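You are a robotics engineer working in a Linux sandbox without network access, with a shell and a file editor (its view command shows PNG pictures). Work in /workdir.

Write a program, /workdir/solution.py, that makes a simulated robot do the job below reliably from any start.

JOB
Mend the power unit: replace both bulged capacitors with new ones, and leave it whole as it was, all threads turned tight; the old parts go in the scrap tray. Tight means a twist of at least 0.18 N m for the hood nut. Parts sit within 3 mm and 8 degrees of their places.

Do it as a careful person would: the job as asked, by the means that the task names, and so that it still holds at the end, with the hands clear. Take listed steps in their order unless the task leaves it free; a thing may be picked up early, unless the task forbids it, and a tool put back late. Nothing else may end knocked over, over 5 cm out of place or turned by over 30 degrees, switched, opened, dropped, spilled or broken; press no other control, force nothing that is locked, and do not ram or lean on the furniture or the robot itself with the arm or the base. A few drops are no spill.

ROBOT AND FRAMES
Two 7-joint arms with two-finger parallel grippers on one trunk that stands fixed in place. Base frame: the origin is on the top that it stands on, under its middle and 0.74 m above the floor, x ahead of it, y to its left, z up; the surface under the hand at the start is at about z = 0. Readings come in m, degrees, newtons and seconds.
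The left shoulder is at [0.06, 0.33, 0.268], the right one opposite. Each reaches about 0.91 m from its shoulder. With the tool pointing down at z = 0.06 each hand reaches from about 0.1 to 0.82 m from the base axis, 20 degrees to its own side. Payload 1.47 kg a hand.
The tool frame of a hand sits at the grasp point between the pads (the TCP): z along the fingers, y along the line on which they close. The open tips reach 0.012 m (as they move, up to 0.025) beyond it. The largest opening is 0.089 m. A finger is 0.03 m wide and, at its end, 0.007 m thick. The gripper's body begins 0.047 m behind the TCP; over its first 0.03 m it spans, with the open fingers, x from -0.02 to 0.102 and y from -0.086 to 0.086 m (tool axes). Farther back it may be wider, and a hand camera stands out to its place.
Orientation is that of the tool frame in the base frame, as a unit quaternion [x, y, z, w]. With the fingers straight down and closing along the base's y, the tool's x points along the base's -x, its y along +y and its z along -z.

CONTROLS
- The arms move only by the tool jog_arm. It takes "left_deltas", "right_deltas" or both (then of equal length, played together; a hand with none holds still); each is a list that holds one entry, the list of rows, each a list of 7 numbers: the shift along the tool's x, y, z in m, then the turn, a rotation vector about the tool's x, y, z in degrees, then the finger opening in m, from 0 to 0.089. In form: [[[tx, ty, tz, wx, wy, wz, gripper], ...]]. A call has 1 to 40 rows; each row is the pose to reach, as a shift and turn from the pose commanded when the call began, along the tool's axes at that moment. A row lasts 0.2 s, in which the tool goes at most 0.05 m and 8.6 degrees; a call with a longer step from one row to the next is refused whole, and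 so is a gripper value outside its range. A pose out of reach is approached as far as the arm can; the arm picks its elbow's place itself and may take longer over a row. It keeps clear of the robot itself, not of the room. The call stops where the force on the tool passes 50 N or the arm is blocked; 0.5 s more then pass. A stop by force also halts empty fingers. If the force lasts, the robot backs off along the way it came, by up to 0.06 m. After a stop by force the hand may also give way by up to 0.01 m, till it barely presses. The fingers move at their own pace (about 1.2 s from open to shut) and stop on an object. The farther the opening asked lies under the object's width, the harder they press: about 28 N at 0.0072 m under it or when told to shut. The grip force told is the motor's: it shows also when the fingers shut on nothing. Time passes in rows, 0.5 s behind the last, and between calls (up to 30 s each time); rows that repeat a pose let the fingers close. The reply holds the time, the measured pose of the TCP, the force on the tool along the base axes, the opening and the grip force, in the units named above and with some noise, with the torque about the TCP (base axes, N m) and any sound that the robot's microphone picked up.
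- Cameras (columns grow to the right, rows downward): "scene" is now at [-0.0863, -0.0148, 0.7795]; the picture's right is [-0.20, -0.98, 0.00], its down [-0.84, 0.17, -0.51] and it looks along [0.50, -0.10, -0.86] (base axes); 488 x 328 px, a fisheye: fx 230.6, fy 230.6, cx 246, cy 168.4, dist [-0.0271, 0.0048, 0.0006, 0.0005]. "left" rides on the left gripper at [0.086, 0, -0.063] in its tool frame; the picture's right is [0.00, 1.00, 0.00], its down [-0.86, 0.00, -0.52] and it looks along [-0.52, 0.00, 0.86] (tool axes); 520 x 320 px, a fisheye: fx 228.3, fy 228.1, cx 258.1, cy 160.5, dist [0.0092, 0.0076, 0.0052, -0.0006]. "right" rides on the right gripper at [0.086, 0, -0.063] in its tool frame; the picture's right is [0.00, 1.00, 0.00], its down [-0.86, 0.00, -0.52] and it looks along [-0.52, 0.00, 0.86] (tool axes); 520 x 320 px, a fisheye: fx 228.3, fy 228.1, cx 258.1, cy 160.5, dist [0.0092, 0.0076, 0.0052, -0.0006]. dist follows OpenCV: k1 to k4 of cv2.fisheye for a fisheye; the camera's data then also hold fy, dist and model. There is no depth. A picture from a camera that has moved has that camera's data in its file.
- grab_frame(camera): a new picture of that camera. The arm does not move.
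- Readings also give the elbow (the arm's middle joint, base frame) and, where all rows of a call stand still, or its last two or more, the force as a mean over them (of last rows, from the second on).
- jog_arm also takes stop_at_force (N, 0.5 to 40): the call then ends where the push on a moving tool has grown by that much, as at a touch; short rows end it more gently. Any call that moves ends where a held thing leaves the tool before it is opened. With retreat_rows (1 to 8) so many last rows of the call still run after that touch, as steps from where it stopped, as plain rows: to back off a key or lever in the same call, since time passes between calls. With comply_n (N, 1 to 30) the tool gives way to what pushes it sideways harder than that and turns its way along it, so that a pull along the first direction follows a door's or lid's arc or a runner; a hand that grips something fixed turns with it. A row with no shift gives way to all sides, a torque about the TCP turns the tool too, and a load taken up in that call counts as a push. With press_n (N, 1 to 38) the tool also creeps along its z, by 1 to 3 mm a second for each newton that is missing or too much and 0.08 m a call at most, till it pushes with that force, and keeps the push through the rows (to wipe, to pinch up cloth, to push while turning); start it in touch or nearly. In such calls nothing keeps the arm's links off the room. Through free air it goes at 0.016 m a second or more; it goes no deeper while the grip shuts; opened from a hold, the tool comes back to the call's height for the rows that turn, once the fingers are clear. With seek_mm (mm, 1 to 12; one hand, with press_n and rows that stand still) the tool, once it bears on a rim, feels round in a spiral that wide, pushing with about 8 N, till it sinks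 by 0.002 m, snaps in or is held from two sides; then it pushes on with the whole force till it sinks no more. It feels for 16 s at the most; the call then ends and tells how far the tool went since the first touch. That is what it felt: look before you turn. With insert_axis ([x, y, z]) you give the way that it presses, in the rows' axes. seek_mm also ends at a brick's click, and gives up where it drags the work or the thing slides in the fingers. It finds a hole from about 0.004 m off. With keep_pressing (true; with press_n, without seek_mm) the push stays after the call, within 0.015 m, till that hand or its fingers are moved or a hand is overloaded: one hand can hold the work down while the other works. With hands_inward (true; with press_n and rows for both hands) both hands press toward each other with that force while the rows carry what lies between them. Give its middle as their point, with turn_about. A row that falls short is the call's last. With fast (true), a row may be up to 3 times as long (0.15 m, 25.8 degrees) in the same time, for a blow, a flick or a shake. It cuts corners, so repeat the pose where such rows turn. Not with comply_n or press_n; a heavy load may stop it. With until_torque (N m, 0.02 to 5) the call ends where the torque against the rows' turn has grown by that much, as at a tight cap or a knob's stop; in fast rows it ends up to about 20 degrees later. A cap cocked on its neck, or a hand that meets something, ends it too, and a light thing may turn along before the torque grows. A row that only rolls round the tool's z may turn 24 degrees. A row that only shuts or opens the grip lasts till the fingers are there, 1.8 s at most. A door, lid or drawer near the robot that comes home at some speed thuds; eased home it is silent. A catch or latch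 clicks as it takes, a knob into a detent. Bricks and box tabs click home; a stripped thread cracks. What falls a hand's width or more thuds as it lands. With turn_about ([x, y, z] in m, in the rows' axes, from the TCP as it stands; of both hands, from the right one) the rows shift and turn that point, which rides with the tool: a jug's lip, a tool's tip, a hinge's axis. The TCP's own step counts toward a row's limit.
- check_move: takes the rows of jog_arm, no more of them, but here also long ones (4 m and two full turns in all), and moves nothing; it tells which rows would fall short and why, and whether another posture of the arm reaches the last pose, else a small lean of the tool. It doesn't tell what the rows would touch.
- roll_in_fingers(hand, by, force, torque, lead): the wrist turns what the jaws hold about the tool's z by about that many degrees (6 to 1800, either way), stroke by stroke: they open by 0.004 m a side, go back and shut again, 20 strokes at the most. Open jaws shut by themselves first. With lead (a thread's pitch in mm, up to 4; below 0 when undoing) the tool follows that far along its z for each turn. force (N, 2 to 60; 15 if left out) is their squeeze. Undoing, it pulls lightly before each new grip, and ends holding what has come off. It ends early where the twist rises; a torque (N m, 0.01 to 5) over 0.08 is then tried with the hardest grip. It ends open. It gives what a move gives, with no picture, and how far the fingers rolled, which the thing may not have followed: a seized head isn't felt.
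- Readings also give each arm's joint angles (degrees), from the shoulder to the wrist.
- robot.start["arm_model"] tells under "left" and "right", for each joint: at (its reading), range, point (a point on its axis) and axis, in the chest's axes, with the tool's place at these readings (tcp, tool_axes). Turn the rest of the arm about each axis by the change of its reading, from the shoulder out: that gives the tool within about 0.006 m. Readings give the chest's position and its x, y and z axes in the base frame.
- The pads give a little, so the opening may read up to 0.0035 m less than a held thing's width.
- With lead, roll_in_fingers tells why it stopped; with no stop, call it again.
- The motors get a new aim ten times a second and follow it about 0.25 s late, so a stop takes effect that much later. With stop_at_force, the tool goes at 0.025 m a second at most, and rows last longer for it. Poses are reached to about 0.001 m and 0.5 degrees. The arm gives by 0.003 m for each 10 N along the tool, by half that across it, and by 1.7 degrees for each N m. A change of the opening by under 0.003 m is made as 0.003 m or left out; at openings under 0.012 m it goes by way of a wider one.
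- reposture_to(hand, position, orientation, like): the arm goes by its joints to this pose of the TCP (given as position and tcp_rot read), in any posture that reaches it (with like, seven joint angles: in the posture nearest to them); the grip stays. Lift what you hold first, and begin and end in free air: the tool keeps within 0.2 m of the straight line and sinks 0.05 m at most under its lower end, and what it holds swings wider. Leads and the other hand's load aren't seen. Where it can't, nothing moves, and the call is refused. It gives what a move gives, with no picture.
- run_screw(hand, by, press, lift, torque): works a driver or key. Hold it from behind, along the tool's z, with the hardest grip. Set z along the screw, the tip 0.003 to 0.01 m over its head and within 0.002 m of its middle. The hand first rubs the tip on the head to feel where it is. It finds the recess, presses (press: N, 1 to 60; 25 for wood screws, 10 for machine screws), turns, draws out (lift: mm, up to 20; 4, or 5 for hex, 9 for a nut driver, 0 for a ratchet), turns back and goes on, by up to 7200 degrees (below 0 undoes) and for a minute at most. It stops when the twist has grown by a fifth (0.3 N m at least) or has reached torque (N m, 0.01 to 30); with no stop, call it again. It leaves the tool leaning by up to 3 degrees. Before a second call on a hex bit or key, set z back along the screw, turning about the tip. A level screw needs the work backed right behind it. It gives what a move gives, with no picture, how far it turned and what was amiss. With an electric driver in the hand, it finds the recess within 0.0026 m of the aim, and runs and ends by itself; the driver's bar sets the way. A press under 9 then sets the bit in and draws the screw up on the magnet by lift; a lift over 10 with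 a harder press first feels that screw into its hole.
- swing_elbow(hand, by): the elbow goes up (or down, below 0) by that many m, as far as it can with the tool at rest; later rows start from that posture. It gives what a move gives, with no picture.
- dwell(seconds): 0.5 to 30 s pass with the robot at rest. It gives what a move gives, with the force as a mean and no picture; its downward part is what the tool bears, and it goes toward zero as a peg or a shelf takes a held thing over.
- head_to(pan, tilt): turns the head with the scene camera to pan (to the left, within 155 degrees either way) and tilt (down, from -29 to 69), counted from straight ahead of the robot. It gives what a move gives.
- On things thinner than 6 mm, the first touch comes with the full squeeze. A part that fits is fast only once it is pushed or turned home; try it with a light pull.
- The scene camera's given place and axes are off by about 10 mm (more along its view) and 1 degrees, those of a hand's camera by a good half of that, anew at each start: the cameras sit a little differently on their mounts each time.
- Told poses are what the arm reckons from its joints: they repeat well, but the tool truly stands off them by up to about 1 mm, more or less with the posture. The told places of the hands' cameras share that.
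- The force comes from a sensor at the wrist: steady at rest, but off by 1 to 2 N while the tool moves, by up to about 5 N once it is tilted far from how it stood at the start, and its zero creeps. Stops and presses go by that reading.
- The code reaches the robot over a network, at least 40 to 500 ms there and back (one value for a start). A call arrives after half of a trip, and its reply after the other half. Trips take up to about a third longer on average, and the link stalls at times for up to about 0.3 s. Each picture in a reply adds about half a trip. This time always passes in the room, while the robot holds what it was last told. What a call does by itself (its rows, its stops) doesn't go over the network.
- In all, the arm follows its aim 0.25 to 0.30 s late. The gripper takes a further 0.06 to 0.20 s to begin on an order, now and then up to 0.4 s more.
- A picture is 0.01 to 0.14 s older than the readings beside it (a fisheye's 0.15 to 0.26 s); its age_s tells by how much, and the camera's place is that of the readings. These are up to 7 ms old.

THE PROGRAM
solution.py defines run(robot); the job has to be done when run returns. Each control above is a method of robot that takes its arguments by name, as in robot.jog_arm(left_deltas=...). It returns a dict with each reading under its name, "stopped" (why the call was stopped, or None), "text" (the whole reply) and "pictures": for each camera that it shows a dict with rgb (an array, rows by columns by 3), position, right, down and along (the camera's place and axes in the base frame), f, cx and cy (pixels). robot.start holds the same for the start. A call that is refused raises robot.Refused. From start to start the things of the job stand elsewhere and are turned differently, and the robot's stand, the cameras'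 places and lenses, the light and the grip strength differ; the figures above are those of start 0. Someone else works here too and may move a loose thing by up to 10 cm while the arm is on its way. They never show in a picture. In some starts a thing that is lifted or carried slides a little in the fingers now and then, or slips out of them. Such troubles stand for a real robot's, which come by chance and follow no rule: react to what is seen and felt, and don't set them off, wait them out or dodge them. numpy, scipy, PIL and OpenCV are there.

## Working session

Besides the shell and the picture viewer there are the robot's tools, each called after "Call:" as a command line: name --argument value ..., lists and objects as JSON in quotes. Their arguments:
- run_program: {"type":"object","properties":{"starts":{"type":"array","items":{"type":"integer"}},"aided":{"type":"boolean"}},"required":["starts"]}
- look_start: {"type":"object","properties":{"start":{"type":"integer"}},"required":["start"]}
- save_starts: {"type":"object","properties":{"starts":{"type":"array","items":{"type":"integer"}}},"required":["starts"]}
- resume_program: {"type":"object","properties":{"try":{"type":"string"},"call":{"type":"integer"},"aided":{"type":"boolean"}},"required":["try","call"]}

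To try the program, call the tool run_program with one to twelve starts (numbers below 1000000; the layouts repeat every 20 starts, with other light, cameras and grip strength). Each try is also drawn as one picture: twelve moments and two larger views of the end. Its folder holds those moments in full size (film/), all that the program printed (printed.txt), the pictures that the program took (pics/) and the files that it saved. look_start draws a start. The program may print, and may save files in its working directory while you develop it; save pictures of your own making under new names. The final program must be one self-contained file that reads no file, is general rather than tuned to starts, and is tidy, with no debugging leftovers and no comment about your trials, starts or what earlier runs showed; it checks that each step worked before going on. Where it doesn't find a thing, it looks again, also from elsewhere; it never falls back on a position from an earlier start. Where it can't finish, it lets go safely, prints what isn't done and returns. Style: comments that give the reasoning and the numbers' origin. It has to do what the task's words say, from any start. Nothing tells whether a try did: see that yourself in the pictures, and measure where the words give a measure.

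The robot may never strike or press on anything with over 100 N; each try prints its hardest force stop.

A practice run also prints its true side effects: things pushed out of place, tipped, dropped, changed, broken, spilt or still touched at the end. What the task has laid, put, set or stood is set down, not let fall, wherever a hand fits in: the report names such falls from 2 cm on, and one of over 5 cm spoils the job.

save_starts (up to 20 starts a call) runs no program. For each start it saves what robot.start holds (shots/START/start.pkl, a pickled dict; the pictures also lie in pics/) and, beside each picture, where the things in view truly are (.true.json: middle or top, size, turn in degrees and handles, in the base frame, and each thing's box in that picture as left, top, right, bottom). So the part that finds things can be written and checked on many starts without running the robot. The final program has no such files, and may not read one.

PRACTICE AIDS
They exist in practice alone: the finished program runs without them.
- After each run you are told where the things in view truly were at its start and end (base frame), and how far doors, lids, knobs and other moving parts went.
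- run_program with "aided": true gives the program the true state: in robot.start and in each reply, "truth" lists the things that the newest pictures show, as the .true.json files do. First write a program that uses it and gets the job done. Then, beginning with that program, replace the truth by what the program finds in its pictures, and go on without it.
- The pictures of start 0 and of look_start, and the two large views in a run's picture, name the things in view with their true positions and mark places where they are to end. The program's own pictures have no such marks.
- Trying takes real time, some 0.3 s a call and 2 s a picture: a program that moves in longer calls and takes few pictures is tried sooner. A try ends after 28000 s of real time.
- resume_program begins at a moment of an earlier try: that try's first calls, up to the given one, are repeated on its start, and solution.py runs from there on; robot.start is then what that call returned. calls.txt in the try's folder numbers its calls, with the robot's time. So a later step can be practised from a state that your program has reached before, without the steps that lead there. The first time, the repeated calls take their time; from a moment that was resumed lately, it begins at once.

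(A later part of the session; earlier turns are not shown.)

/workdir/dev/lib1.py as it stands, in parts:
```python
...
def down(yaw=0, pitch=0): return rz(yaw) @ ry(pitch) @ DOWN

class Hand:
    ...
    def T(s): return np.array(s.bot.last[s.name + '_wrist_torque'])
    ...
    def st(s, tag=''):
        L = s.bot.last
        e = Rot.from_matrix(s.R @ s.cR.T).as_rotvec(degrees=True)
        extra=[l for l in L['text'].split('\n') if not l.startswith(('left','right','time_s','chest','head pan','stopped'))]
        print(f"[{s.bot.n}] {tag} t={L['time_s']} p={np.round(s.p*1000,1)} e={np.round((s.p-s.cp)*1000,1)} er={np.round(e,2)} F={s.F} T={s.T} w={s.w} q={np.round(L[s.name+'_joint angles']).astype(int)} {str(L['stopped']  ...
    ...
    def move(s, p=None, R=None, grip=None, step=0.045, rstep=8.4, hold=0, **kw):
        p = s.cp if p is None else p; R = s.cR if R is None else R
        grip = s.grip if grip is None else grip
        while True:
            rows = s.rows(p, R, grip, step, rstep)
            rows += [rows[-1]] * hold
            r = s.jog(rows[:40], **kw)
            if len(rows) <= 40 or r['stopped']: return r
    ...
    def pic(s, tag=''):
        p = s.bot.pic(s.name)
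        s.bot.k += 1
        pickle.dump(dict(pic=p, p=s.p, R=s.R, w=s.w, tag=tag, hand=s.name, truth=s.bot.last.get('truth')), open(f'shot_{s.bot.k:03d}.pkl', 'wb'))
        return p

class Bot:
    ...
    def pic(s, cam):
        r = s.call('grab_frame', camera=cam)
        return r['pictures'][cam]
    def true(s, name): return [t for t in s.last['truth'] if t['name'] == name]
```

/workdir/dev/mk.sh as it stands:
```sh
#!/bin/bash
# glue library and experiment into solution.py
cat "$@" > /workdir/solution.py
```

Call:
run_program --starts '[0,11,15,18]' --aided true

```text
start 0: the program ran to its end; ended at 35 s after 34 calls; force stops 0; side effects: none; picture: runs/009_start0/film.png
truly, at the start (base frame, m): vented hood middle [0.399, 0.1, 0.062], turned -90.0 degrees; capacitor middle [0.278, -0.143, 0.02], turned 4.0 degrees; capacitor middle [0.319, -0.16, 0.041], turned -90.0 degrees; hood nut middle [0.399, 0.198, 0.083], turned -90.0 degrees; hood nut middle [0.399, 0.002, 0.083], turned -90.0 degrees; scrap top [0.405, -0.168, 0.012], turned 96.0 degrees; power unit middle [0.399, 0.1, 0.05], turned -90.0 degrees; power job board middle [0.474, 0.1, 0.012], turned -90.0 degrees; power unit leaflet middle [0.635, 0.1, 0.141], turned -90.0 degrees; scrap tray middle [0.405, -0.168, 0.02], turned 96.0 degrees
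truly, at the end (base frame, m): vented hood middle [0.399, 0.1, 0.062], turned -90.0 degrees; capacitor middle [0.278, -0.143, 0.02], turned 4.0 degrees; capacitor middle [0.319, -0.16, 0.041], turned -90.0 degrees; hood nut middle [0.399, 0.198, 0.083], turned -90.0 degrees; hood nut middle [0.399, 0.002, 0.083], turned -90.0 degrees; scrap top [0.405, -0.168, 0.012], turned 96.0 degrees; scrap tray middle [0.405, -0.168, 0.02], turned 96.0 degrees; power unit middle [0.399, 0.1, 0.05], turned -90.0 degrees; caddy leaflet middle [0.529, -0.55, 0.133], turned -90.0 degrees; pocket torch middle [0.085, -0.585, 0.048], turned -86.0 degrees; power job board middle [0.474, 0.1, 0.012], turned -90.0 degrees; screen cloth middle [0.293, -0.686, 0.02], its own corners [[0.177, -0.641, 0.001], [0.224, -0.76, 0.001], [0.358, -0.703, 0.001], [0.305, -0.585, 0.001]], 20% lying open; valve carton middle [0.015, -0.585, 0.038], turned -86.0 degrees; power unit leaflet middle [0.635, 0.1, 0.141], turned -90.0 degrees
t=12.4 p=[399.2 100.4 170. ] e=[0.2 0.4 0. ] er=[-0.11  0.11 -0.11] F=[-0.2  0.   0.1] T=[ 0.   -0.02  0.  ] w=0.0889 q=[ 52  -8 -18 135  -3  52  36] 
[15] view t=15.3 p=[398.9 100.2 169.9] e=[-0.1  0.2 -0.1] er=[-0.08 -0.24  0.16] F=[-0.1  0.1  0.2] T=[-0.02 -0.01  0.  ] w=0.0889 q=[ 44  -7  -9 135  -2  52 126] 
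[19] a t=19.5 p=[399.1  99.8 130.2] e=[ 0.1 -0.2  0.2] er=[ 0.16 -0.    0.16] F=[-0.3 -0.1  0.3] T=[ 0.02 -0.03  0.01] w=0.0889 q=[ 56  -3 -22 138  -2  45 -54] 
[20] still t=20.3 p=[398.8  99.7 130. ] e=[-0.2 -0.3  0. ] er=[0.08 0.08 0.16] F=[-0.3  0.   0.2] T=[-0.01 -0.04  0.01] w=0.0889 q=[ 56  -3 -22 138  -2  45 -54] 
[21] [0.0005, 0, 0] t=21.1 p=[398.9  99.7 130. ] e=[-0.6 -0.3  0. ] er=[0.08 0.08 0.16] F=[-0.2  0.1  0.2] T=[-0.02 -0.02  0.  ] w=0.0889 q=[ 56  -3 -22 138  -2  45 -54] 
[22] [0.0005, 0, 0] t=21.9 p=[399.8  99.7 130. ] e=[-0.2 -0.3  0. ] er=[ 0.16 -0.    0.16] F=[-0.1 -0.1  0.1] T=[ 0.02 -0.01  0.  ] w=0.0889 q=[ 56  -3 -22 138  -2  45 -54] 
[23] [-0.001, 0, 0] t=22.8 p=[398.6  99.8 129.8] e=[-0.4 -0.2 -0.2] er=[0.08 0.08 0.16] F=[ 0.2 -0.1  0.1] T=[0.02 0.03 0.  ] w=0.0889 q=[ 56  -3 -22 138  -2  45 -54] 
[24] [0, 0.0005, 0] t=23.6 p=[398.8 100.8 129.8] e=[-0.2  0.3 -0.2] er=[0.08 0.08 0.16] F=[0.2 0.2 0.1] T=[-0.03  0.04  0.  ] w=0.0889 q=[ 56  -3 -22 138  -2  45 -54] 
[25] [0, 0.0005, 0] t=24.4 p=[398.8 100.7 129.8] e=[-0.2 -0.3 -0.2] er=[0.08 0.08 0.16] F=[-0.1  0.3 -0.1] T=[-0.05 -0.01  0.  ] w=0.0889 q=[ 56  -3 -22 138  -2  45 -54] 
[26] [0, -0.001, 0] t=25.2 p=[398.9  99.7 129.9] e=[-0.1 -0.3 -0.1] er=[0.08 0.08 0.16] F=[0.1 0.  0. ] T=[0.   0.02 0.  ] w=0.0889 q=[ 56  -3 -22 138  -2  45 -54] 
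[27] [0, 0, 0.002] t=26.0 p=[398.7  99.7 131.9] e=[-0.3 -0.3 -0.1] er=[ 0.16 -0.    0.16] F=[-0.3 -0.2  0.1] T=[ 0.02 -0.05  0.  ] w=0.0889 q=[ 56  -4 -22 138  -2  46 -54] 
[28] [0, 0, 0.01] t=26.8 p=[399.  100.5 142.2] e=[0.  0.5 0.2] er=[0.08 0.08 0.16] F=[-0.2  0.1  0.3] T=[-0.01 -0.03  0.  ] w=0.0889 q=[ 56  -5 -22 137  -2  48 -54] 
[29] [0, 0, -0.012] t=27.7 p=[399.  100.  129.4] e=[ 0.   0.  -0.6] er=[0.08 0.08 0.16] F=[-0.1  0.1  0.2] T=[-0.01 -0.02  0.01] w=0.0889 q=[ 56  -3 -22 138  -2  45 -54] 
[30] still t=29.3 p=[399.  100.  129.7] e=[ 0.   0.  -0.3] er=[0.08 0.08 0.16] F=[-0.1  0.1  0.4] T=[-0.02 -0.02  0.01] w=0.0889 q=[ 56  -3 -22 138  -2  45 -54] 
[34]  t=34.5 p=[ 338.6 -140.1  249.9] e=[-0.4 -0.1 -0.1] er=[0.23 0.11 0.  ] F=[-0.3  0.1  0.3] T=[-0.01 -0.05  0.  ] w=0.0889 q=[  67   14   -8   95    2   71 -122]  taken

start 11: the program ran to its end; ended at 50 s after 34 calls; force stops 0; side effects: none; picture: runs/009_start11/film.png
truly, at the start (base frame, m): vented hood middle [0.399, 0.1, 0.062], turned -90.0 degrees; capacitor middle [0.267, 0.104, 0.02], turned 158.0 degrees; capacitor middle [0.363, -0.245, 0.02], turned 63.0 degrees; hood nut middle [0.399, 0.198, 0.083], turned -90.0 degrees; hood nut middle [0.399, 0.002, 0.083], turned -90.0 degrees; scrap top [0.434, -0.135, 0.012], turned -90.0 degrees; power unit leaflet middle [0.635, 0.1, 0.141], turned -90.0 degrees; power unit middle [0.399, 0.1, 0.05], turned -90.0 degrees; power job board middle [0.474, 0.1, 0.012], turned -90.0 degrees; scrap tray middle [0.434, -0.135, 0.02], turned -90.0 degrees
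truly, at the end (base frame, m): vented hood middle [0.399, 0.1, 0.062], turned -90.0 degrees; capacitor middle [0.267, 0.104, 0.02], turned 158.0 degrees; capacitor middle [0.363, -0.245, 0.02], turned 63.0 degrees; hood nut middle [0.399, 0.198, 0.083], turned -90.0 degrees; hood nut middle [0.399, 0.002, 0.083], turned -90.0 degrees; scrap top [0.434, -0.135, 0.012], turned -90.0 degrees; scrap tray middle [0.434, -0.135, 0.02], turned -90.0 degrees; power unit middle [0.399, 0.1, 0.05], turned -90.0 degrees; caddy leaflet middle [0.529, -0.55, 0.133], turned -90.0 degrees; pocket torch middle [0.085, -0.585, 0.048], turned -86.0 degrees; power job board middle [0.474, 0.1, 0.012], turned -90.0 degrees; screen cloth middle [0.293, -0.686, 0.02], its own corners [[0.177, -0.641, 0.001], [0.224, -0.76, 0.001], [0.358, -0.703, 0.001], [0.304, -0.585, 0.001]], 20% lying open; valve carton middle [0.015, -0.585, 0.038], turned -86.0 degrees; power unit leaflet middle [0.635, 0.1, 0.141], turned -90.0 degrees
9.3 100.2 169.7] e=[ 0.3  0.2 -0.3] er=[ 0.11  0.11 -0.11] F=[0.1 0.  0. ] T=[0.   0.01 0.  ] w=0.0889 q=[ 69  -9 -34 135  -6  53  39] 
[15] view t=22.5 p=[399.1 100.2 170.1] e=[0.1 0.2 0.1] er=[-0.08 -0.08 -0.08] F=[-0.1  0.1 -0.2] T=[-0.01 -0.02  0.  ] w=0.0889 q=[ 58  -8 -24 135  -4  52 127] 
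[19] a t=28.2 p=[398.6 100.5 130.1] e=[-0.4  0.5  0.1] er=[ 0.24 -0.08  0.08] F=[-0.1 -0.1  0.1] T=[ 0.02 -0.02  0.  ] w=0.0889 q=[ 76  -4 -42 138  -4  45 -52] 
[20] still t=29.4 p=[398.5 100.4 130.2] e=[-0.5  0.4  0.2] er=[ 0.08 -0.08  0.08] F=[0.2 0.  0.1] T=[0.   0.02 0.  ] w=0.0889 q=[ 76  -4 -42 138  -4  45 -52] 
[21] [0.0005, 0, 0] t=30.6 p=[398.5 100.4 130.2] e=[-1.   0.4  0.2] er=[ 0.24 -0.08  0.08] F=[-0.2 -0.1  0.1] T=[ 0.   -0.03  0.  ] w=0.0889 q=[ 76  -4 -42 138  -4  45 -52] 
[22] [0.0005, 0, 0] t=31.8 p=[399.8 100.7 130.2] e=[-0.2  0.7  0.2] er=[ 0.24 -0.08  0.08] F=[-0.1  0.   0.2] T=[ 0.   -0.01  0.  ] w=0.0889 q=[ 76  -4 -42 138  -4  45 -53] 
[23] [-0.001, 0, 0] t=33.0 p=[398.7 100.2 130.1] e=[-0.3  0.2  0.1] er=[ 0.24 -0.08  0.08] F=[-0.2  0.   0. ] T=[ 0.   -0.02  0.  ] w=0.0889 q=[ 76  -4 -42 138  -4  45 -52] 
[24] [0, 0.0005, 0] t=34.3 p=[398.8 100.3 130.1] e=[-0.2 -0.2  0.1] er=[ 0.24 -0.08  0.08] F=[ 0.1 -0.3  0. ] T=[0.04 0.01 0.  ] w=0.0889 q=[ 76  -4 -42 138  -4  45 -52] 
[25] [0, 0.0005, 0] t=35.5 p=[398.6 101.2 130. ] e=[-0.4  0.2  0. ] er=[ 0.24 -0.08  0.08] F=[ 0.1 -0.1  0. ] T=[0.01 0.02 0.  ] w=0.0889 q=[ 76  -4 -42 138  -4  45 -52] 
[26] [0, -0.001, 0] t=36.8 p=[398.7 100.  130.1] e=[-0.3  0.   0.1] er=[ 0.24 -0.08  0.08] F=[-0.1  0.   0. ] T=[-0.01 -0.01  0.  ] w=0.0889 q=[ 76  -4 -42 138  -4  45 -52] 
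[27] [0, 0, 0.002] t=38.0 p=[398.7 100.1 132. ] e=[-0.3  0.1  0. ] er=[ 0.08 -0.08  0.08] F=[ 0.1 -0.2  0. ] T=[0.03 0.02 0.  ] w=0.0889 q=[ 76  -5 -42 138  -5  46 -52] 
[28] [0, 0, 0.01] t=39.2 p=[399.1 100.7 142.3] e=[0.1 0.7 0.3] er=[ 0.08 -0.08  0.08] F=[ 0.   0.2 -0.2] T=[-0.04  0.    0.  ] w=0.0889 q=[ 76  -6 -41 137  -6  47 -51] 
[29] [0, 0, -0.012] t=40.4 p=[399.1 100.9 130.2] e=[0.1 0.9 0.2] er=[ 0.24 -0.08  0.08] F=[-0.2 -0.2  0.2] T=[ 0.02 -0.02  0.  ] w=0.0889 q=[ 76  -4 -42 138  -4  45 -52] 
[30] still t=42.5 p=[399.1 100.8 130.5] e=[0.1 0.8 0.5] er=[ 0.24 -0.08  0.08] F=[-0.2  0.1  0.1] T=[-0.02 -0.02  0.  ] w=0.0889 q=[ 76  -4 -42 138  -4  45 -52] 
[34]  t=49.0 p=[ 339.  -139.8  250.2] e=[0.  0.2 0.2] er=[ 0.11 -0.23 -0.23] F=[-0.1  0.1  0.2] T=[-0.01 -0.02  0.  ] w=0.0889 q=[  83   16  -27   96    7   71 -126]  taken

start 15: the program ran to its end; ended at 40 s after 34 calls; force stops 0; side effects: none; picture: runs/009_start15/film.png
truly, at the start (base frame, m): vented hood middle [0.399, 0.1, 0.062], turned -90.0 degrees; capacitor middle [0.282, -0.115, 0.02], turned 5.0 degrees; capacitor middle [0.357, -0.21, 0.02], turned -52.0 degrees; hood nut middle [0.399, 0.198, 0.083], turned -90.0 degrees; hood nut middle [0.399, 0.002, 0.083], turned -90.0 degrees; scrap top [0.434, -0.135, 0.012], turned -90.0 degrees; scrap tray middle [0.434, -0.135, 0.02], turned -90.0 degrees; power unit middle [0.399, 0.1, 0.05], turned -90.0 degrees; power unit leaflet middle [0.635, 0.1, 0.141], turned -90.0 degrees; power job board middle [0.474, 0.1, 0.012], turned -90.0 degrees
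truly, at the end (base frame, m): vented hood middle [0.399, 0.1, 0.062], turned -90.0 degrees; capacitor middle [0.282, -0.115, 0.02], turned 5.0 degrees; capacitor middle [0.357, -0.21, 0.02], turned -52.0 degrees; hood nut middle [0.399, 0.198, 0.083], turned -90.0 degrees; hood nut middle [0.399, 0.002, 0.083], turned -90.0 degrees; scrap top [0.434, -0.135, 0.012], turned -90.0 degrees; scrap tray middle [0.434, -0.135, 0.02], turned -90.0 degrees; power unit middle [0.399, 0.1, 0.05], turned -90.0 degrees; caddy leaflet middle [0.529, -0.55, 0.133], turned -90.0 degrees; pocket torch middle [0.085, -0.585, 0.048], turned -86.0 degrees; power job board middle [0.474, 0.1, 0.012], turned -90.0 degrees; screen cloth middle [0.293, -0.686, 0.02], its own corners [[0.177, -0.641, 0.001], [0.224, -0.76, 0.001], [0.358, -0.703, 0.001], [0.304, -0.585, 0.001]], 20% lying open; valve carton middle [0.015, -0.585, 0.038], turned -86.0 degrees; power unit leaflet middle [0.635, 0.1, 0.141], turned -90.0 degrees
 p=[399.1 100.1 170.5] e=[0.1 0.1 0.5] er=[ 0.    0.23 -0.11] F=[-0.1 -0.1 -0.2] T=[ 0.01 -0.02  0.  ] w=0.0888 q=[ 30  -7   4 135   1  52  34] 
[15] view t=17.7 p=[398.8  99.6 170.6] e=[-0.2 -0.4  0.6] er=[-0.08 -0.08 -0.16] F=[ 0.  -0.1  0. ] T=[0.01 0.   0.  ] w=0.0888 q=[ 24  -7  10 135   2  52 123] 
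[19] a t=22.3 p=[399.1  99.3 129.9] e=[ 0.1 -0.7 -0.1] er=[-0.08  0.08  0.16] F=[ 0.5 -0.1  0. ] T=[0.02 0.07 0.  ] w=0.0888 q=[ 33  -3   1 138   0  45 -56] 
[20] still t=23.2 p=[399.1  99.4 130.1] e=[ 0.1 -0.6  0.1] er=[-0.24  0.08  0.16] F=[ 0.4 -0.2  0.1] T=[0.02 0.07 0.  ] w=0.0888 q=[ 33  -3   1 138   0  45 -56] 
[21] [0.0005, 0, 0] t=24.2 p=[399.1  99.3 130.1] e=[-0.4 -0.7  0.1] er=[-0.24  0.08  0.16] F=[ 0.5 -0.2  0. ] T=[0.02 0.07 0.  ] w=0.0888 q=[ 33  -3   1 138   0  45 -56] 
[22] [0.0005, 0, 0] t=25.2 p=[400.4 100.  130.2] e=[0.4 0.  0.2] er=[-0.24  0.08  0.16] F=[ 0.2  0.1 -0.2] T=[-0.02  0.03  0.01] w=0.0888 q=[ 33  -3   1 138   0  45 -56] 
[23] [-0.001, 0, 0] t=26.1 p=[398.7  99.3 129.9] e=[-0.3 -0.7 -0.1] er=[-0.24  0.08  0.16] F=[ 0.3 -0.2 -0.1] T=[0.02 0.04 0.01] w=0.0888 q=[ 33  -3   1 138   0  45 -56] 
[24] [0, 0.0005, 0] t=27.1 p=[399.3 100.3 129.8] e=[ 0.3 -0.2 -0.2] er=[-0.24  0.08  0.16] F=[ 0.2 -0.1 -0.2] T=[0.02 0.02 0.01] w=0.0888 q=[ 33  -3   1 138   0  45 -56] 
[25] [0, 0.0005, 0] t=28.3 p=[399.2 100.3 129.9] e=[ 0.2 -0.7 -0.1] er=[-0.24  0.08  0.16] F=[ 0.1 -0.2 -0.2] T=[0.03 0.01 0.01] w=0.0888 q=[ 33  -3   1 138   0  45 -56] 
[26] [0, -0.001, 0] t=29.3 p=[398.9  99.2 130. ] e=[-0.1 -0.8  0. ] er=[-0.24  0.08  0.16] F=[ 0.1 -0.1 -0.1] T=[0.02 0.01 0.01] w=0.0888 q=[ 33  -3   1 138   0  45 -56] 
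[27] [0, 0, 0.002] t=30.2 p=[399.   99.3 132. ] e=[ 0.  -0.7  0. ] er=[-0.24  0.08  0.16] F=[ 0.2  0.  -0.1] T=[-0.01  0.03  0.01] w=0.0888 q=[ 33  -3   1 138   0  46 -56] 
[28] [0, 0, 0.01] t=31.2 p=[398.6  99.4 142.9] e=[-0.4 -0.6  0.9] er=[-0.16  0.    0.16] F=[-0.1 -0.1  0.2] T=[ 0.01 -0.02  0.  ] w=0.0888 q=[ 33  -5   1 137   0  47 -56] 
[29] [0, 0, -0.012] t=32.1 p=[398.8  99.4 130. ] e=[-0.2 -0.6  0. ] er=[-0.08  0.08  0.16] F=[ 0.4 -0.3  0.1] T=[0.04 0.05 0.  ] w=0.0888 q=[ 33  -3   1 138   0  45 -56] 
[30] still t=33.9 p=[398.9  99.6 130.1] e=[-0.1 -0.4  0.1] er=[-0.24  0.08  0.16] F=[ 0.3 -0.2  0.1] T=[0.04 0.04 0.01] w=0.0888 q=[ 33  -3   1 138   0  45 -56] 
[34]  t=39.8 p=[ 338.7 -140.3  250.4] e=[-0.3 -0.3  0.4] er=[0.11 0.11 0.23] F=[0.3 0.  0. ] T=[-0.01  0.04  0.  ] w=0.0888 q=[  43   15   19   95   -5   71 -117]  taken

start 18: the program ran to its end; ended at 36 s after 34 calls; force stops 0; side effects: none; picture: runs/009_start18/film.png
truly, at the start (base frame, m): vented hood middle [0.349, 0.05, 0.062], turned -90.0 degrees; capacitor middle [0.202, -0.157, 0.02], turned 28.0 degrees; capacitor middle [0.264, -0.249, 0.025], turned -111.0 degrees; hood nut middle [0.349, 0.148, 0.083], turned -90.0 degrees; hood nut middle [0.349, -0.048, 0.083], turned -90.0 degrees; scrap top [0.384, -0.185, 0.012], turned -90.0 degrees; scrap tray middle [0.384, -0.185, 0.02], turned -90.0 degrees; power unit middle [0.349, 0.05, 0.05], turned -90.0 degrees; power unit leaflet middle [0.585, 0.05, 0.141], turned -90.0 degrees; power job board middle [0.424, 0.05, 0.012], turned -90.0 degrees
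truly, at the end (base frame, m): vented hood middle [0.349, 0.05, 0.062], turned -90.0 degrees; capacitor middle [0.202, -0.157, 0.02], turned 28.0 degrees; capacitor middle [0.264, -0.249, 0.025], turned -111.0 degrees; hood nut middle [0.349, 0.148, 0.083], turned -90.0 degrees; hood nut middle [0.349, -0.048, 0.083], turned -90.0 degrees; scrap top [0.384, -0.185, 0.012], turned -90.0 degrees; scrap tray middle [0.384, -0.185, 0.02], turned -90.0 degrees; caddy leaflet middle [0.479, -0.6, 0.133], turned -90.0 degrees; power unit middle [0.349, 0.05, 0.05], turned -90.0 degrees; power job board middle [0.424, 0.05, 0.012], turned -90.0 degrees; power unit leaflet middle [0.585, 0.05, 0.141], turned -90.0 degrees; pocket torch middle [0.035, -0.635, 0.048], turned -86.0 degrees; screen cloth middle [0.243, -0.736, 0.02], its own corners [[0.127, -0.691, 0.001], [0.174, -0.81, 0.001], [0.308, -0.753, 0.001], [0.254, -0.635, 0.001]], 20% lying open
 view t=13.3 p=[349.1  50.  170.1] e=[0.1 0.  0.1] er=[ 0.    0.11 -0.23] F=[0.2 0.  0.3] T=[0.01 0.03 0.  ] w=0.0887 q=[ 53  -9  -9 136  -2  52  45] 
[15] view t=16.2 p=[349.2  49.9 170.1] e=[ 0.2 -0.1  0.1] er=[-0.08 -0.08 -0.16] F=[-0.1  0.1  0.2] T=[-0.01 -0.01  0.  ] w=0.0887 q=[ 44  -9   0 136   0  52 134] 
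[19] a t=20.4 p=[349.1  50.9 130.3] e=[0.1 0.9 0.3] er=[ 0.16 -0.   -0.16] F=[-0.1  0.4  0.3] T=[-0.06 -0.01 -0.01] w=0.0887 q=[ 58  -5 -13 139  -2  45 -45] 
[20] still t=21.2 p=[348.9  50.8 130.4] e=[-0.1  0.8  0.4] er=[ 0.16 -0.   -0.16] F=[0.2 0.5 0.1] T=[-0.07  0.02 -0.01] w=0.0887 q=[ 58  -5 -13 140  -2  45 -45] 
[21] [0.0005, 0, 0] t=22.1 p=[350.   50.  130.5] e=[0.5 0.  0.5] er=[ 0.16 -0.   -0.16] F=[ 0.2  0.2 -0.2] T=[-0.03  0.03 -0.01] w=0.0887 q=[ 58  -4 -13 139  -2  45 -45] 
[22] [0.0005, 0, 0] t=23.0 p=[349.9  50.1 130.3] e=[-0.1  0.1  0.3] er=[ 0.16 -0.   -0.16] F=[0.1 0.1 0. ] T=[ 0.    0.03 -0.01] w=0.0887 q=[ 58  -4 -13 139  -2  45 -45] 
[23] [-0.001, 0, 0] t=23.8 p=[350.   50.1 130.4] e=[1.  0.1 0.4] er=[ 0.16 -0.   -0.16] F=[ 0.1  0.1 -0.2] T=[ 0.    0.02 -0.01] w=0.0887 q=[ 58  -4 -13 139  -2  45 -45] 
[24] [0, 0.0005, 0] t=24.7 p=[349.1  50.8 130.3] e=[0.1 0.3 0.3] er=[ 0.16 -0.   -0.16] F=[0.1 0.2 0. ] T=[-0.02  0.02 -0.01] w=0.0887 q=[ 58  -5 -13 140  -2  45 -45] 
[25] [0, 0.0005, 0] t=25.6 p=[349.2  50.7 130.4] e=[ 0.2 -0.3  0.4] er=[ 0.16 -0.   -0.16] F=[0.3 0.2 0.1] T=[-0.03  0.04  0.  ] w=0.0887 q=[ 58  -5 -13 139  -2  45 -45] 
[26] [0, -0.001, 0] t=26.4 p=[349.2  50.7 130.3] e=[0.2 0.7 0.3] er=[ 0.16 -0.   -0.16] F=[0.2 0.2 0.2] T=[-0.02  0.03  0.  ] w=0.0887 q=[ 58  -5 -13 139  -2  45 -45] 
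[27] [0, 0, 0.002] t=27.3 p=[349.4  49.9 132.5] e=[ 0.4 -0.1  0.5] er=[ 0.16 -0.   -0.16] F=[ 0.3 -0.4  0.5] T=[ 0.07  0.04 -0.01] w=0.0887 q=[ 58  -5 -13 139  -2  46 -45] 
[28] [0, 0, 0.01] t=28.2 p=[349.2  50.6 142.1] e=[0.2 0.6 0.1] er=[ 0.16 -0.   -0.16] F=[-0.2  0.2 -0.1] T=[-0.02 -0.03 -0.01] w=0.0887 q=[ 57  -6 -13 139  -2  47 -45] 
[29] [0, 0, -0.012] t=29.0 p=[349.2  50.5 130.1] e=[0.2 0.5 0.1] er=[ 0.08  0.08 -0.16] F=[-0.4  0.3  0.3] T=[-0.03 -0.05  0.  ] w=0.0887 q=[ 57  -5 -13 139  -2  45 -45] 
[30] still t=30.7 p=[349.1  50.5 130.2] e=[0.1 0.5 0.2] er=[ 0.16 -0.   -0.16] F=[-0.6  0.2  0.2] T=[-0.03 -0.08  0.  ] w=0.0887 q=[ 57  -5 -13 139  -2  45 -45] 
[34]  t=36.0 p=[ 288.9 -190.3  249.6] e=[-0.1 -0.3 -0.4] er=[0.23 0.   0.11] F=[0.1 0.4 0.2] T=[-0.05  0.03  0.01] w=0.0887 q=[  66   19    0   89    0   72 -114]  taken
```

```bash
cd /workdir; ls -d runs/*; for d in $(ls -d runs/*/ | tail -4); do ls -l --time-style=full-iso $d/solution.py $d/printed.txt; done;  d=$(ls -d runs/*/ | tail -1); ls $d; grep '^\[' $d/printed.txt | cut -c1-200 | head -30
```

```text
runs/002_start1
runs/003_start0
runs/004_start0
runs/005_start0
runs/006_start0
runs/007_start0
runs/008_start0
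runs/009_start0
runs/009_start11
runs/009_start15
runs/009_start18
-rw-r--r-- 1 agent agent 2980 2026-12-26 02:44:51.101795396 +0000 runs/009_start0//printed.txt
-rw-r--r-- 1 agent agent 4320 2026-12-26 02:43:57.611127126 +0000 runs/009_start0//solution.py
-rw-r--r-- 1 agent agent 3009 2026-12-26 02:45:09.148806534 +0000 runs/009_start11//printed.txt
-rw-r--r-- 1 agent agent 4320 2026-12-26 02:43:57.686699960 +0000 runs/009_start11//solution.py
-rw-r--r-- 1 agent agent 3014 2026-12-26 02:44:57.229924949 +0000 runs/009_start15//printed.txt
-rw-r--r-- 1 agent agent 4320 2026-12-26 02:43:58.034652479 +0000 runs/009_start15//solution.py
-rw-r--r-- 1 agent agent 2984 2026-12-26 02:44:55.932539721 +0000 runs/009_start18//printed.txt
-rw-r--r-- 1 agent agent 4320 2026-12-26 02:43:58.801930018 +0000 runs/009_start18//solution.py
calls.txt
film
film.png
pics
printed.txt
shot_001.pkl
shot_002.pkl
shot_003.pkl
shot_004.pkl
shot_005.pkl
shot_006.pkl
shot_007.pkl
solution.py
[3] view t=4.9 p=[379.4  50.2 219.4] e=[ 0.4  0.2 -0.6] er=[0. 0. 0.] F=[0.2 0.4 0.2] T=[-0.04  0.03  0.  ] w=0.0887 q=[  65   -9  -23  127   -4   61 -136] 
[6] view t=7.4 p=[349.2  50.3 149.6] e=[ 0.2  0.3 -0.4] er=[0. 0. 0.] F=[-0.1  0.   0.4] T=[ 0.02 -0.01 -0.01] w=0.0887 q=[  65   -7  -21  138   -3   49 -133] 
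[9] view t=10.3 p=[348.9  50.2 169.6] e=[-0.1  0.2 -0.4] er=[ 0.    0.   -0.08] F=[ 0.   0.3 -0.1] T=[-0.04  0.    0.  ] w=0.0887 q=[ 57  -9 -12 136  -2  52 -44] 
[12] view t=13.3 p=[349.1  50.  170.1] e=[0.1 0.  0.1] er=[ 0.    0.11 -0.23] F=[0.2 0.  0.3] T=[0.01 0.03 0.  ] w=0.0887 q=[ 53  -9  -9 136  -2  52  45] 
[15] view t=16.2 p=[349.2  49.9 170.1] e=[ 0.2 -0.1  0.1] er=[-0.08 -0.08 -0.16] F=[-0.1  0.1  0.2] T=[-0.01 -0.01  0.  ] w=0.0887 q=[ 44  -9   0 136   0  52 134] 
[19] a t=20.4 p=[349.1  50.9 130.3] e=[0.1 0.9 0.3] er=[ 0.16 -0.   -0.16] F=[-0.1  0.4  0.3] T=[-0.06 -0.01 -0.01] w=0.0887 q=[ 58  -5 -13 139  -2  45 -45] 
[20] still t=21.2 p=[348.9  50.8 130.4] e=[-0.1  0.8  0.4] er=[ 0.16 -0.   -0.16] F=[0.2 0.5 0.1] T=[-0.07  0.02 -0.01] w=0.0887 q=[ 58  -5 -13 140  -2  45 -45] 
[21] [0.0005, 0, 0] t=22.1 p=[350.   50.  130.5] e=[0.5 0.  0.5] er=[ 0.16 -0.   -0.16] F=[ 0.2  0.2 -0.2] T=[-0.03  0.03 -0.01] w=0.0887 q=[ 58  -4 -13 139  -2  45 -45] 
[22] [0.0005, 0, 0] t=23.0 p=[349.9  50.1 130.3] e=[-0.1  0.1  0.3] er=[ 0.16 -0.   -0.16] F=[0.1 0.1 0. ] T=[ 0.    0.03 -0.01] w=0.0887 q=[ 58  -4 -13 139  -2  45 -45] 
[23] [-0.001, 0, 0] t=23.8 p=[350.   50.1 130.4] e=[1.  0.1 0.4] er=[ 0.16 -0.   -0.16] F=[ 0.1  0.1 -0.2] T=[ 0.    0.02 -0.01] w=0.0887 q=[ 58  -4 -13 139  -2  45 -45] 
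[24] [0, 0.0005, 0] t=24.7 p=[349.1  50.8 130.3] e=[0.1 0.3 0.3] er=[ 0.16 -0.   -0.16] F=[0.1 0.2 0. ] T=[-0.02  0.02 -0.01] w=0.0887 q=[ 58  -5 -13 140  -2  45 -45] 
[25] [0, 0.0005, 0] t=25.6 p=[349.2  50.7 130.4] e=[ 0.2 -0.3  0.4] er=[ 0.16 -0.   -0.16] F=[0.3 0.2 0.1] T=[-0.03  0.04  0.  ] w=0.0887 q=[ 58  -5 -13 139  -2  45 -45] 
[26] [0, -0.001, 0] t=26.4 p=[349.2  50.7 130.3] e=[0.2 0.7 0.3] er=[ 0.16 -0.   -0.16] F=[0.2 0.2 0.2] T=[-0.02  0.03  0.  ] w=0.0887 q=[ 58  -5 -13 139  -2  45 -45] 
[27] [0, 0, 0.002] t=27.3 p=[349.4  49.9 132.5] e=[ 0.4 -0.1  0.5] er=[ 0.16 -0.   -0.16] F=[ 0.3 -0.4  0.5] T=[ 0.07  0.04 -0.01] w=0.0887 q=[ 58  -5 -13 139  -2  46 -45] 
[28] [0, 0, 0.01] t=28.2 p=[349.2  50.6 142.1] e=[0.2 0.6 0.1] er=[ 0.16 -0.   -0.16] F=[-0.2  0.2 -0.1] T=[-0.02 -0.03 -0.01] w=0.0887 q=[ 57  -6 -13 139  -2  47 -45] 
[29] [0, 0, -0.012] t=29.0 p=[349.2  50.5 130.1] e=[0.2 0.5 0.1] er=[ 0.08  0.08 -0.16] F=[-0.4  0.3  0.3] T=[-0.03 -0.05  0.  ] w=0.0887 q=[ 57  -5 -13 139  -2  45 -45] 
[30] still t=30.7 p=[349.1  50.5 130.2] e=[0.1 0.5 0.2] er=[ 0.16 -0.   -0.16] F=[-0.6  0.2  0.2] T=[-0.03 -0.08  0.  ] w=0.0887 q=[ 57  -5 -13 139  -2  45 -45] 
[34]  t=36.0 p=[ 288.9 -190.3  249.6] e=[-0.1 -0.3 -0.4] er=[0.23 0.   0.11] F=[0.1 0.4 0.2] T=[-0.05  0.03  0.01] w=0.0887 q=[  66   19    0   89    0   72 -114]  taken
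```

```bash
cd /workdir; cat > dev/vis0.py <<'EOF'
import numpy as np, cv2, pickle, glob
from scipy.spatial.transform import Rotation as Rot
class View:
    def __init__(s, pic, fix=np.zeros(6)):
        s.pic = pic; s.rgb = pic['rgb'].astype(np.float32)
        R = np.column_stack([pic['right'], pic['down'], pic['along']])
        u,_,vt = np.linalg.svd(R); R = u@vt
        s.p = np.array(pic['position']) + R @ fix[:3]
        s.R = R @ Rot.from_rotvec(fix[3:]).as_matrix()
    def px(s, P):
        c = (np.asarray(P) - s.p) @ s.R
        r = np.hypot(c[...,0], c[...,1]) + 1e-12
        t = np.arctan2(r, c[...,2]); t2 = t*t; k = s.pic['dist']
        d = t*(1+t2*(k[0]+t2*(k[1]+t2*(k[2]+t2*k[3]))))/r
        return np.stack([s.pic['f']*d*c[...,0]+s.pic['cx'], s.pic['fy']*d*c[...,1]+s.pic['cy']], -1)
    def flat(s, c, z, hx, hy, res):
        xs = c[0] + np.arange(hx, -hx-1e-9, -res); ys = c[1] + np.arange(hy, -hy-1e-9, -res)
        X, Y = np.meshgrid(xs, ys, indexing='ij')
        uv = s.px(np.stack([X, Y, np.full_like(X, z)], -1)).astype(np.float32)
        return cv2.remap(s.rgb, uv[...,0], uv[...,1], cv2.INTER_CUBIC)
def save(name, im): cv2.imwrite('/workdir/view/'+name+'.png', np.clip(im,0,255).astype(np.uint8)[...,::-1])
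def shots(d): return [pickle.load(open(f,'rb')) for f in sorted(glob.glob(f'/workdir/runs/{d}/shot_*.pkl'))]
EOF
cat > dev/t1.py <<'EOF'
from vis0 import *
S = shots('009_start18')
print({k:v for k,v in S[0]['pic'].items() if k!='rgb'})
for s in S:
    v=View(s['pic']); print(np.round(s['R'].T@(v.p-s['p'])*1000,2), np.round(Rot.from_matrix(s['R'].T@v.R).as_rotvec(degrees=True),2))
ims=[View(s['pic']).flat((0.349,0.05),0.077,0.075,0.13,0.0004) for s in S[:5]]
ims.append(ims[0]*0)
save('a', np.vstack([np.hstack(ims[i:i+2]) for i in (0,2,4)]))
EOF
cd dev; python3 t1.py
```

```text
{'position': array([0.2926, 0.0509, 0.283 ]), 'right': array([1.8e-03, 1.0e+00, 6.0e-04]), 'down': array([ 0.855 , -0.0018,  0.5187]), 'along': array([ 5.187e-01, -4.000e-04, -8.550e-01]), 'f': 228.3, 'cx': 258.1, 'cy': 160.5, 'fy': 228.1, 'dist': array([ 0.0092,  0.0076,  0.0052, -0.0006]), 'model': 'fisheye', 'age_s': 0.212}
[ 86.8   0.7 -63.6] [-24.49 -24.49  87.67]
[ 87.    0.6 -63.6] [-24.46 -24.52  87.67]
[ 85.4    0.48 -63.5 ] [-24.38 -24.49  87.64]
[ 85.57  -0.74 -63.87] [-24.31 -24.25  87.62]
[ 86.81  -0.66 -63.52] [-24.51 -24.37  87.68]
[ 85.92   0.46 -63.54] [-24.31 -24.41  87.65]
[ 87.     0.73 -63.6 ] [-24.37 -24.53  87.65]
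```

View /workdir/view/a.png

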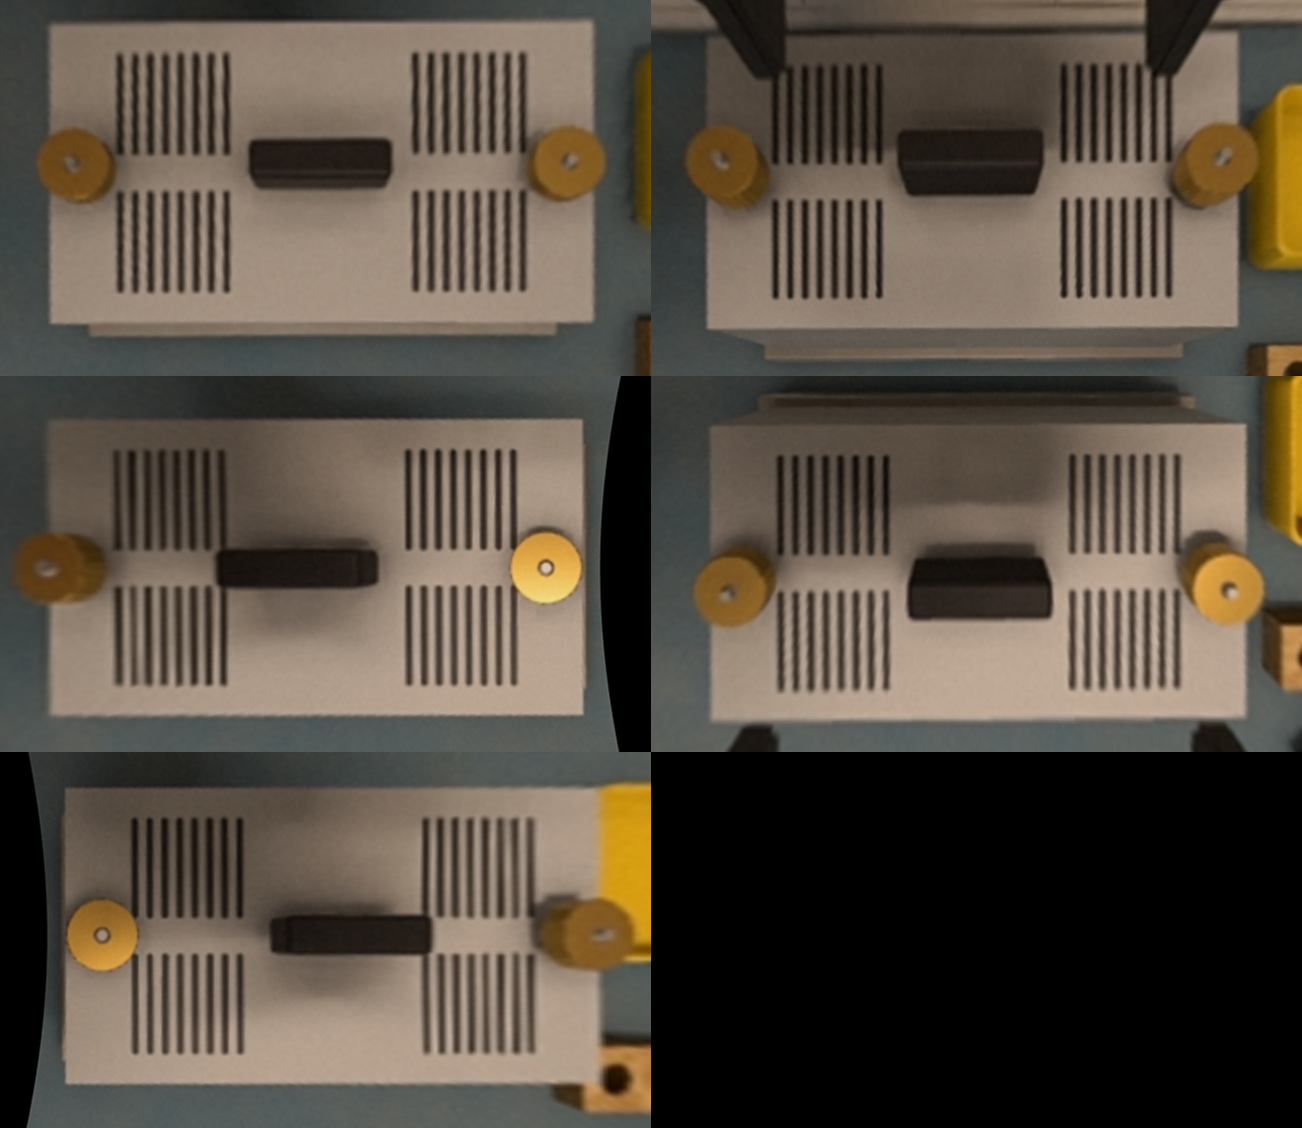

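```bash
cd /workdir; cat > dev/t2.py <<'EOF'
from vis0 import *
from scipy.optimize import least_squares
import sys
MOUNT_R = None
def tmpl(res, y0, pitch, x0, x1, wd, hx, hy):
    ss=4
    xs = np.arange(hx,-hx-1e-9,-res); ys=np.arange(hy,-hy-1e-9,-res)
    X,Y=np.meshgrid(xs,ys,indexing='ij')
    d=np.full(X.shape,1.0)
    L=(x1-x0)/2
    for k in range(8):
        yc=(k-3.5)*pitch
        d=np.minimum(d,np.hypot(np.maximum(np.abs(X)-L+wd/2,0),Y-yc)-wd/2)
    return cv2.GaussianBlur(np.clip(d/res+0.5,0,1).astype(np.float32),(0,0),1.5)
def peak(m):
    _,v,_,(j,i)=cv2.minMaxLoc(m)
    i=min(max(i,1),m.shape[0]-2); j=min(max(j,1),m.shape[1]-2)
    di=(m[i-1,j]-m[i+1,j])/(2*(m[i-1,j]-2*m[i,j]+m[i+1,j])); dj=(m[i,j-1]-m[i,j+1])/(2*(m[i,j-1]-2*m[i,j]+m[i,j+1]))
    return v,i+di,j+dj
res=0.0004
for name,u in (('009_start0',(0.399,0.1)),('009_start11',(0.399,0.1)),('009_start15',(0.399,0.1)),('009_start18',(0.349,0.05))):
  S=shots(name)[:5]
  for mode in ('cam','tcp'):
    pics=[]
    for s in S:
        p=dict(s['pic'])
        if mode=='tcp':
            a=np.arctan2(0.5175,0.8557)
            Rm=np.array([[0,-np.cos(a),-np.sin(a)],[1,0,0],[0,-np.sin(a),np.cos(a)]])
            Rt=View(p).R@Rm.T
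            p['position']=s['p']+Rt@[0.086,0,-0.063]
        pics.append(p)
    T=tmpl(res,0,0.006,0.008,0.047,0.002,0.0236,0.0252)
    x=np.r_[np.zeros(6),u,0,0.0275,0.0585]
    for it in range(4):
        obs=[]
        for p in pics:
            v=View(p,x[:6])
            for sx in (-1,1):
                for sy in (-1,1):
                    c=np.array([x[6]+sx*x[9],x[7]+sy*x[10]]); m=0.012 if it==0 else 0.0028
                    g=v.flat(c,0.077,0.0236+m,0.0252+m,res).mean(2)
                    g=np.log(g+5)
                    sc,i,j=peak(cv2.matchTemplate(g,T,cv2.TM_CCOEFF_NORMED))
                    P=np.array([c[0]+m-i*res,c[1]+m-j*res,0.077])
                    if sc>0.5: obs.append((p,sx,sy,v.px(P),sc))
        def f(x):
            out=[]
            for p,sx,sy,uv,sc in obs:
                a,b=sx*x[9],sy*x[10]
                P=[x[6]+a*np.cos(x[8])-b*np.sin(x[8]),x[7]+a*np.sin(x[8])+b*np.cos(x[8]),0.077]
                out+=list(View(p,x[:6]).px(P)-uv)
            return np.array(out)
        r=least_squares(f,x,loss='soft_l1',f_scale=0.3,x_scale=0.001); x=r.x
    print(name,mode,len(obs),np.round(x[:3]*1000,2),np.round(np.degrees(x[3:6]),2),np.round(x[6:8]*1000,2),round(np.degrees(x[8]),2),np.round(x[9:]*1000,2),'rms',np.sqrt(np.mean(r.fun**2)).round(3),'sc',np.round([min(o[4] for o in obs),np.median([o[4] for o in obs])],2))
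  if name=='009_start18':
    ims=[View(p,x[:6]).flat(x[6:8],0.077,0.07,0.12,0.0002) for p in pics[2:5]]
    im=np.median(ims,0); g=im.mean(2)
    row=g[350-150:350-130].mean(0); 
    from scipy.signal import find_peaks
    pk=find_peaks(-row,prominence=25)[0]; print('slots y',np.round(120-pk*0.2,1))
    col=np.mean([g[:,k] for k in pk if 30<abs(120-k*0.2)<85],0); d=np.gradient(col); print('x edges',np.round(70-find_peaks(abs(d),height=2.5)[0]*0.2,1))
    d=np.gradient(g[70:90].mean(0)); print('y edges',np.round(120-find_peaks(abs(d),height=2.5)[0]*0.2,1))
EOF
cd dev; python3 t2.py
```

```text
009_start0 cam 19 [-8.3  -0.61 -4.22] [ 0.76 -0.38  0.37] [399.4  100.44] -0.3 [29.16 61.62] rms 0.611 sc [0.54 0.64]
009_start0 tcp 19 [-8.47 -0.45 -4.7 ] [ 0.8  -0.36  0.42] [399.76  99.88] -0.38 [29.1  61.58] rms 0.569 sc [0.54 0.64]
numpy/_core/fromnumeric.py:3860: RuntimeWarning: Mean of empty slice.
  return _methods._mean(a, axis=axis, dtype=dtype,
numpy/_core/_methods.py:144: RuntimeWarning: invalid value encountered in scalar divide
  ret = ret.dtype.type(ret / rcount)
Traceback (most recent call last):
  File "/workdir/dev/t2.py", line 55, in <module>
    print(name,mode,len(obs),np.round(x[:3]*1000,2),np.round(np.degrees(x[3:6]),2),np.round(x[6:8]*1000,2),round(np.degrees(x[8]),2),np.round(x[9:]*1000,2),'rms',np.sqrt(np.mean(r.fun**2)).round(3),'sc',np.round([min(o[4] for o in obs),np.median([o[4] for o in obs])],2))
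                                                                                                                                                                                                                     ~~~^^^^^^^^^^^^^^^^^^^
ValueError: min() iterable argument is empty
```

```bash
cd /workdir/dev; sed -i 's/T=tmpl(res,0,0.006,0.008,0.047,0.002,0.0236,0.0252)/T=tmpl(res,0,0.0063,0.008,0.0495,0.0024,0.0236,0.0252)/; s/u,0,0.0275,0.0585\]/u,0,0.029,0.0615]/; s/m=0.012 if it==0/m=0.014 if it==0/' t2.py; python3 t2.py 2>&1 | tail -12
```

```text
009_start0 cam 20 [-7.6  -0.8  -4.19] [ 0.73 -0.6   0.48] [399.02 100.42] -0.56 [28.86 61.64] rms 0.3 sc [0.75 0.94]
009_start0 tcp 20 [-7.9  -0.88 -4.94] [ 0.7  -0.54  0.53] [399.37  99.87] -0.61 [28.88 61.69] rms 0.283 sc [0.75 0.94]
009_start11 cam 20 [ 0.11 -3.72  2.31] [-0.07  0.01  0.82] [399.6  100.68] -0.32 [28.83 61.78] rms 0.195 sc [0.87 0.95]
009_start11 tcp 20 [-0.08 -3.42  1.28] [-0.06  0.04  0.83] [398.97  99.6 ] -0.34 [28.86 61.86] rms 0.202 sc [0.87 0.95]
009_start15 cam 18 [2.88 1.59 2.17] [0.07 0.56 0.63] [399.43  98.64] -0.19 [28.78 61.75] rms 0.182 sc [0.9  0.94]
009_start15 tcp 18 [3.25 2.3  0.29] [0.15 0.5  0.6 ] [399.29  99.71] -0.17 [29.   62.16] rms 0.155 sc [0.88 0.92]
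009_start18 cam 20 [ -3.07  -2.95 -13.08] [-0.1   0.41  0.05] [349.31  50.38] 0.19 [28.98 61.93] rms 0.21 sc [0.84 0.94]
009_start18 tcp 20 [ -3.32  -2.91 -13.38] [-0.13  0.43  0.14] [349.82  49.75] 0.09 [28.91 61.83] rms 0.207 sc [0.84 0.95]
slots y [ 84.2  78.   71.6  65.2  58.8  52.4  46.   39.6 -39.4 -45.8 -52.  -58.6
 -65.  -71.4 -77.6 -84. ]
x edges [ 62.6  49.6   7.2  -8.  -50.4 -63. ]
y edges [ 113.4 -113.8]
```

```bash
cd /workdir; cat > dev/e7.py <<'EOF'
import sys
def run(robot):
    sys.stdout=open('log.txt','w')
    b = Bot(robot); L, R = b.L, b.Rr
    u = np.array(b.true('power unit')[0]['centre']); u[2]=0
    caps=[t for t in b.true('capacitor')]
    tray=np.array(b.true('scrap tray')[0]['centre']); tray[2]=0
    R.move([0.25,-0.4,0.32], down())
    def scan(H,poses):
        rows=[]
        for p,Rm in poses:
            rows.append([*(H.cR.T@(np.array(p)-H.cp)),*Rot.from_matrix(H.cR.T@Rm).as_rotvec(degrees=True),0.03])
        r=robot.check_move(**{H.name+'_deltas':[[[float(v) for v in x] for x in rows]]})
        return r['text']
    hole=u+[-0.08,-0.26,0.056]
    for h in (60,90,120):
        print('R',h,scan(R,[(hole+[0,0,0.1],down(h+180)),(hole+[0,0,0.05],down(h+180,60)),(hole,down(h+180,60))]))
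    R.move([0.2,-0.6,0.32], down())
    for off,yaw in (((0.03,0.06,0.19),0),((0.03,-0.06,0.19),0),((0,0,0.17),180),((0,0,0.17),90)):
        L.move(L.cp, down(yaw)) if yaw else None
        L.move(u+off, hold=1); L.pic('hood')
    for h in (-30,-45,-60):
        print('L',h,scan(L,[(hole+[0,0,0.1],down(h+180)),(hole+[0,0,0.05],down(h+180,60)),(hole,down(h+180,60))]))
    L.move([u[0]-0.12,u[1]-0.05,0.27], down(0), hold=1); L.pic('survey'); L.st()
    L.move([u[0]-0.12,u[1]-0.27,0.27], down(0), hold=1); L.pic('survey'); L.st()
    for t in caps:
        c=np.array(t['centre']); c[2]=0
        L.move(c+[0.035,0,0.125], down(0), hold=1); L.pic('capA'); L.st()
        yaw=(t['yaw']+90)%180 if t['tilt']>45 else 90
        Rm=down(yaw)
        L.move(L.cp,Rm); L.move(c+[0,0,0.115]-0.01*Rm[:,0],Rm,hold=1); L.pic('capB'); L.st()
        L.move(L.cp+[0,0,0.01],down(90))
    L.move(tray+[0,0,0.16], down(90), hold=1); L.pic('tray')
    sys.stdout.close(); sys.stdout=sys.__stdout__
EOF
dev/mk.sh dev/lib1.py dev/e7.py
```

```text
(no output)
```

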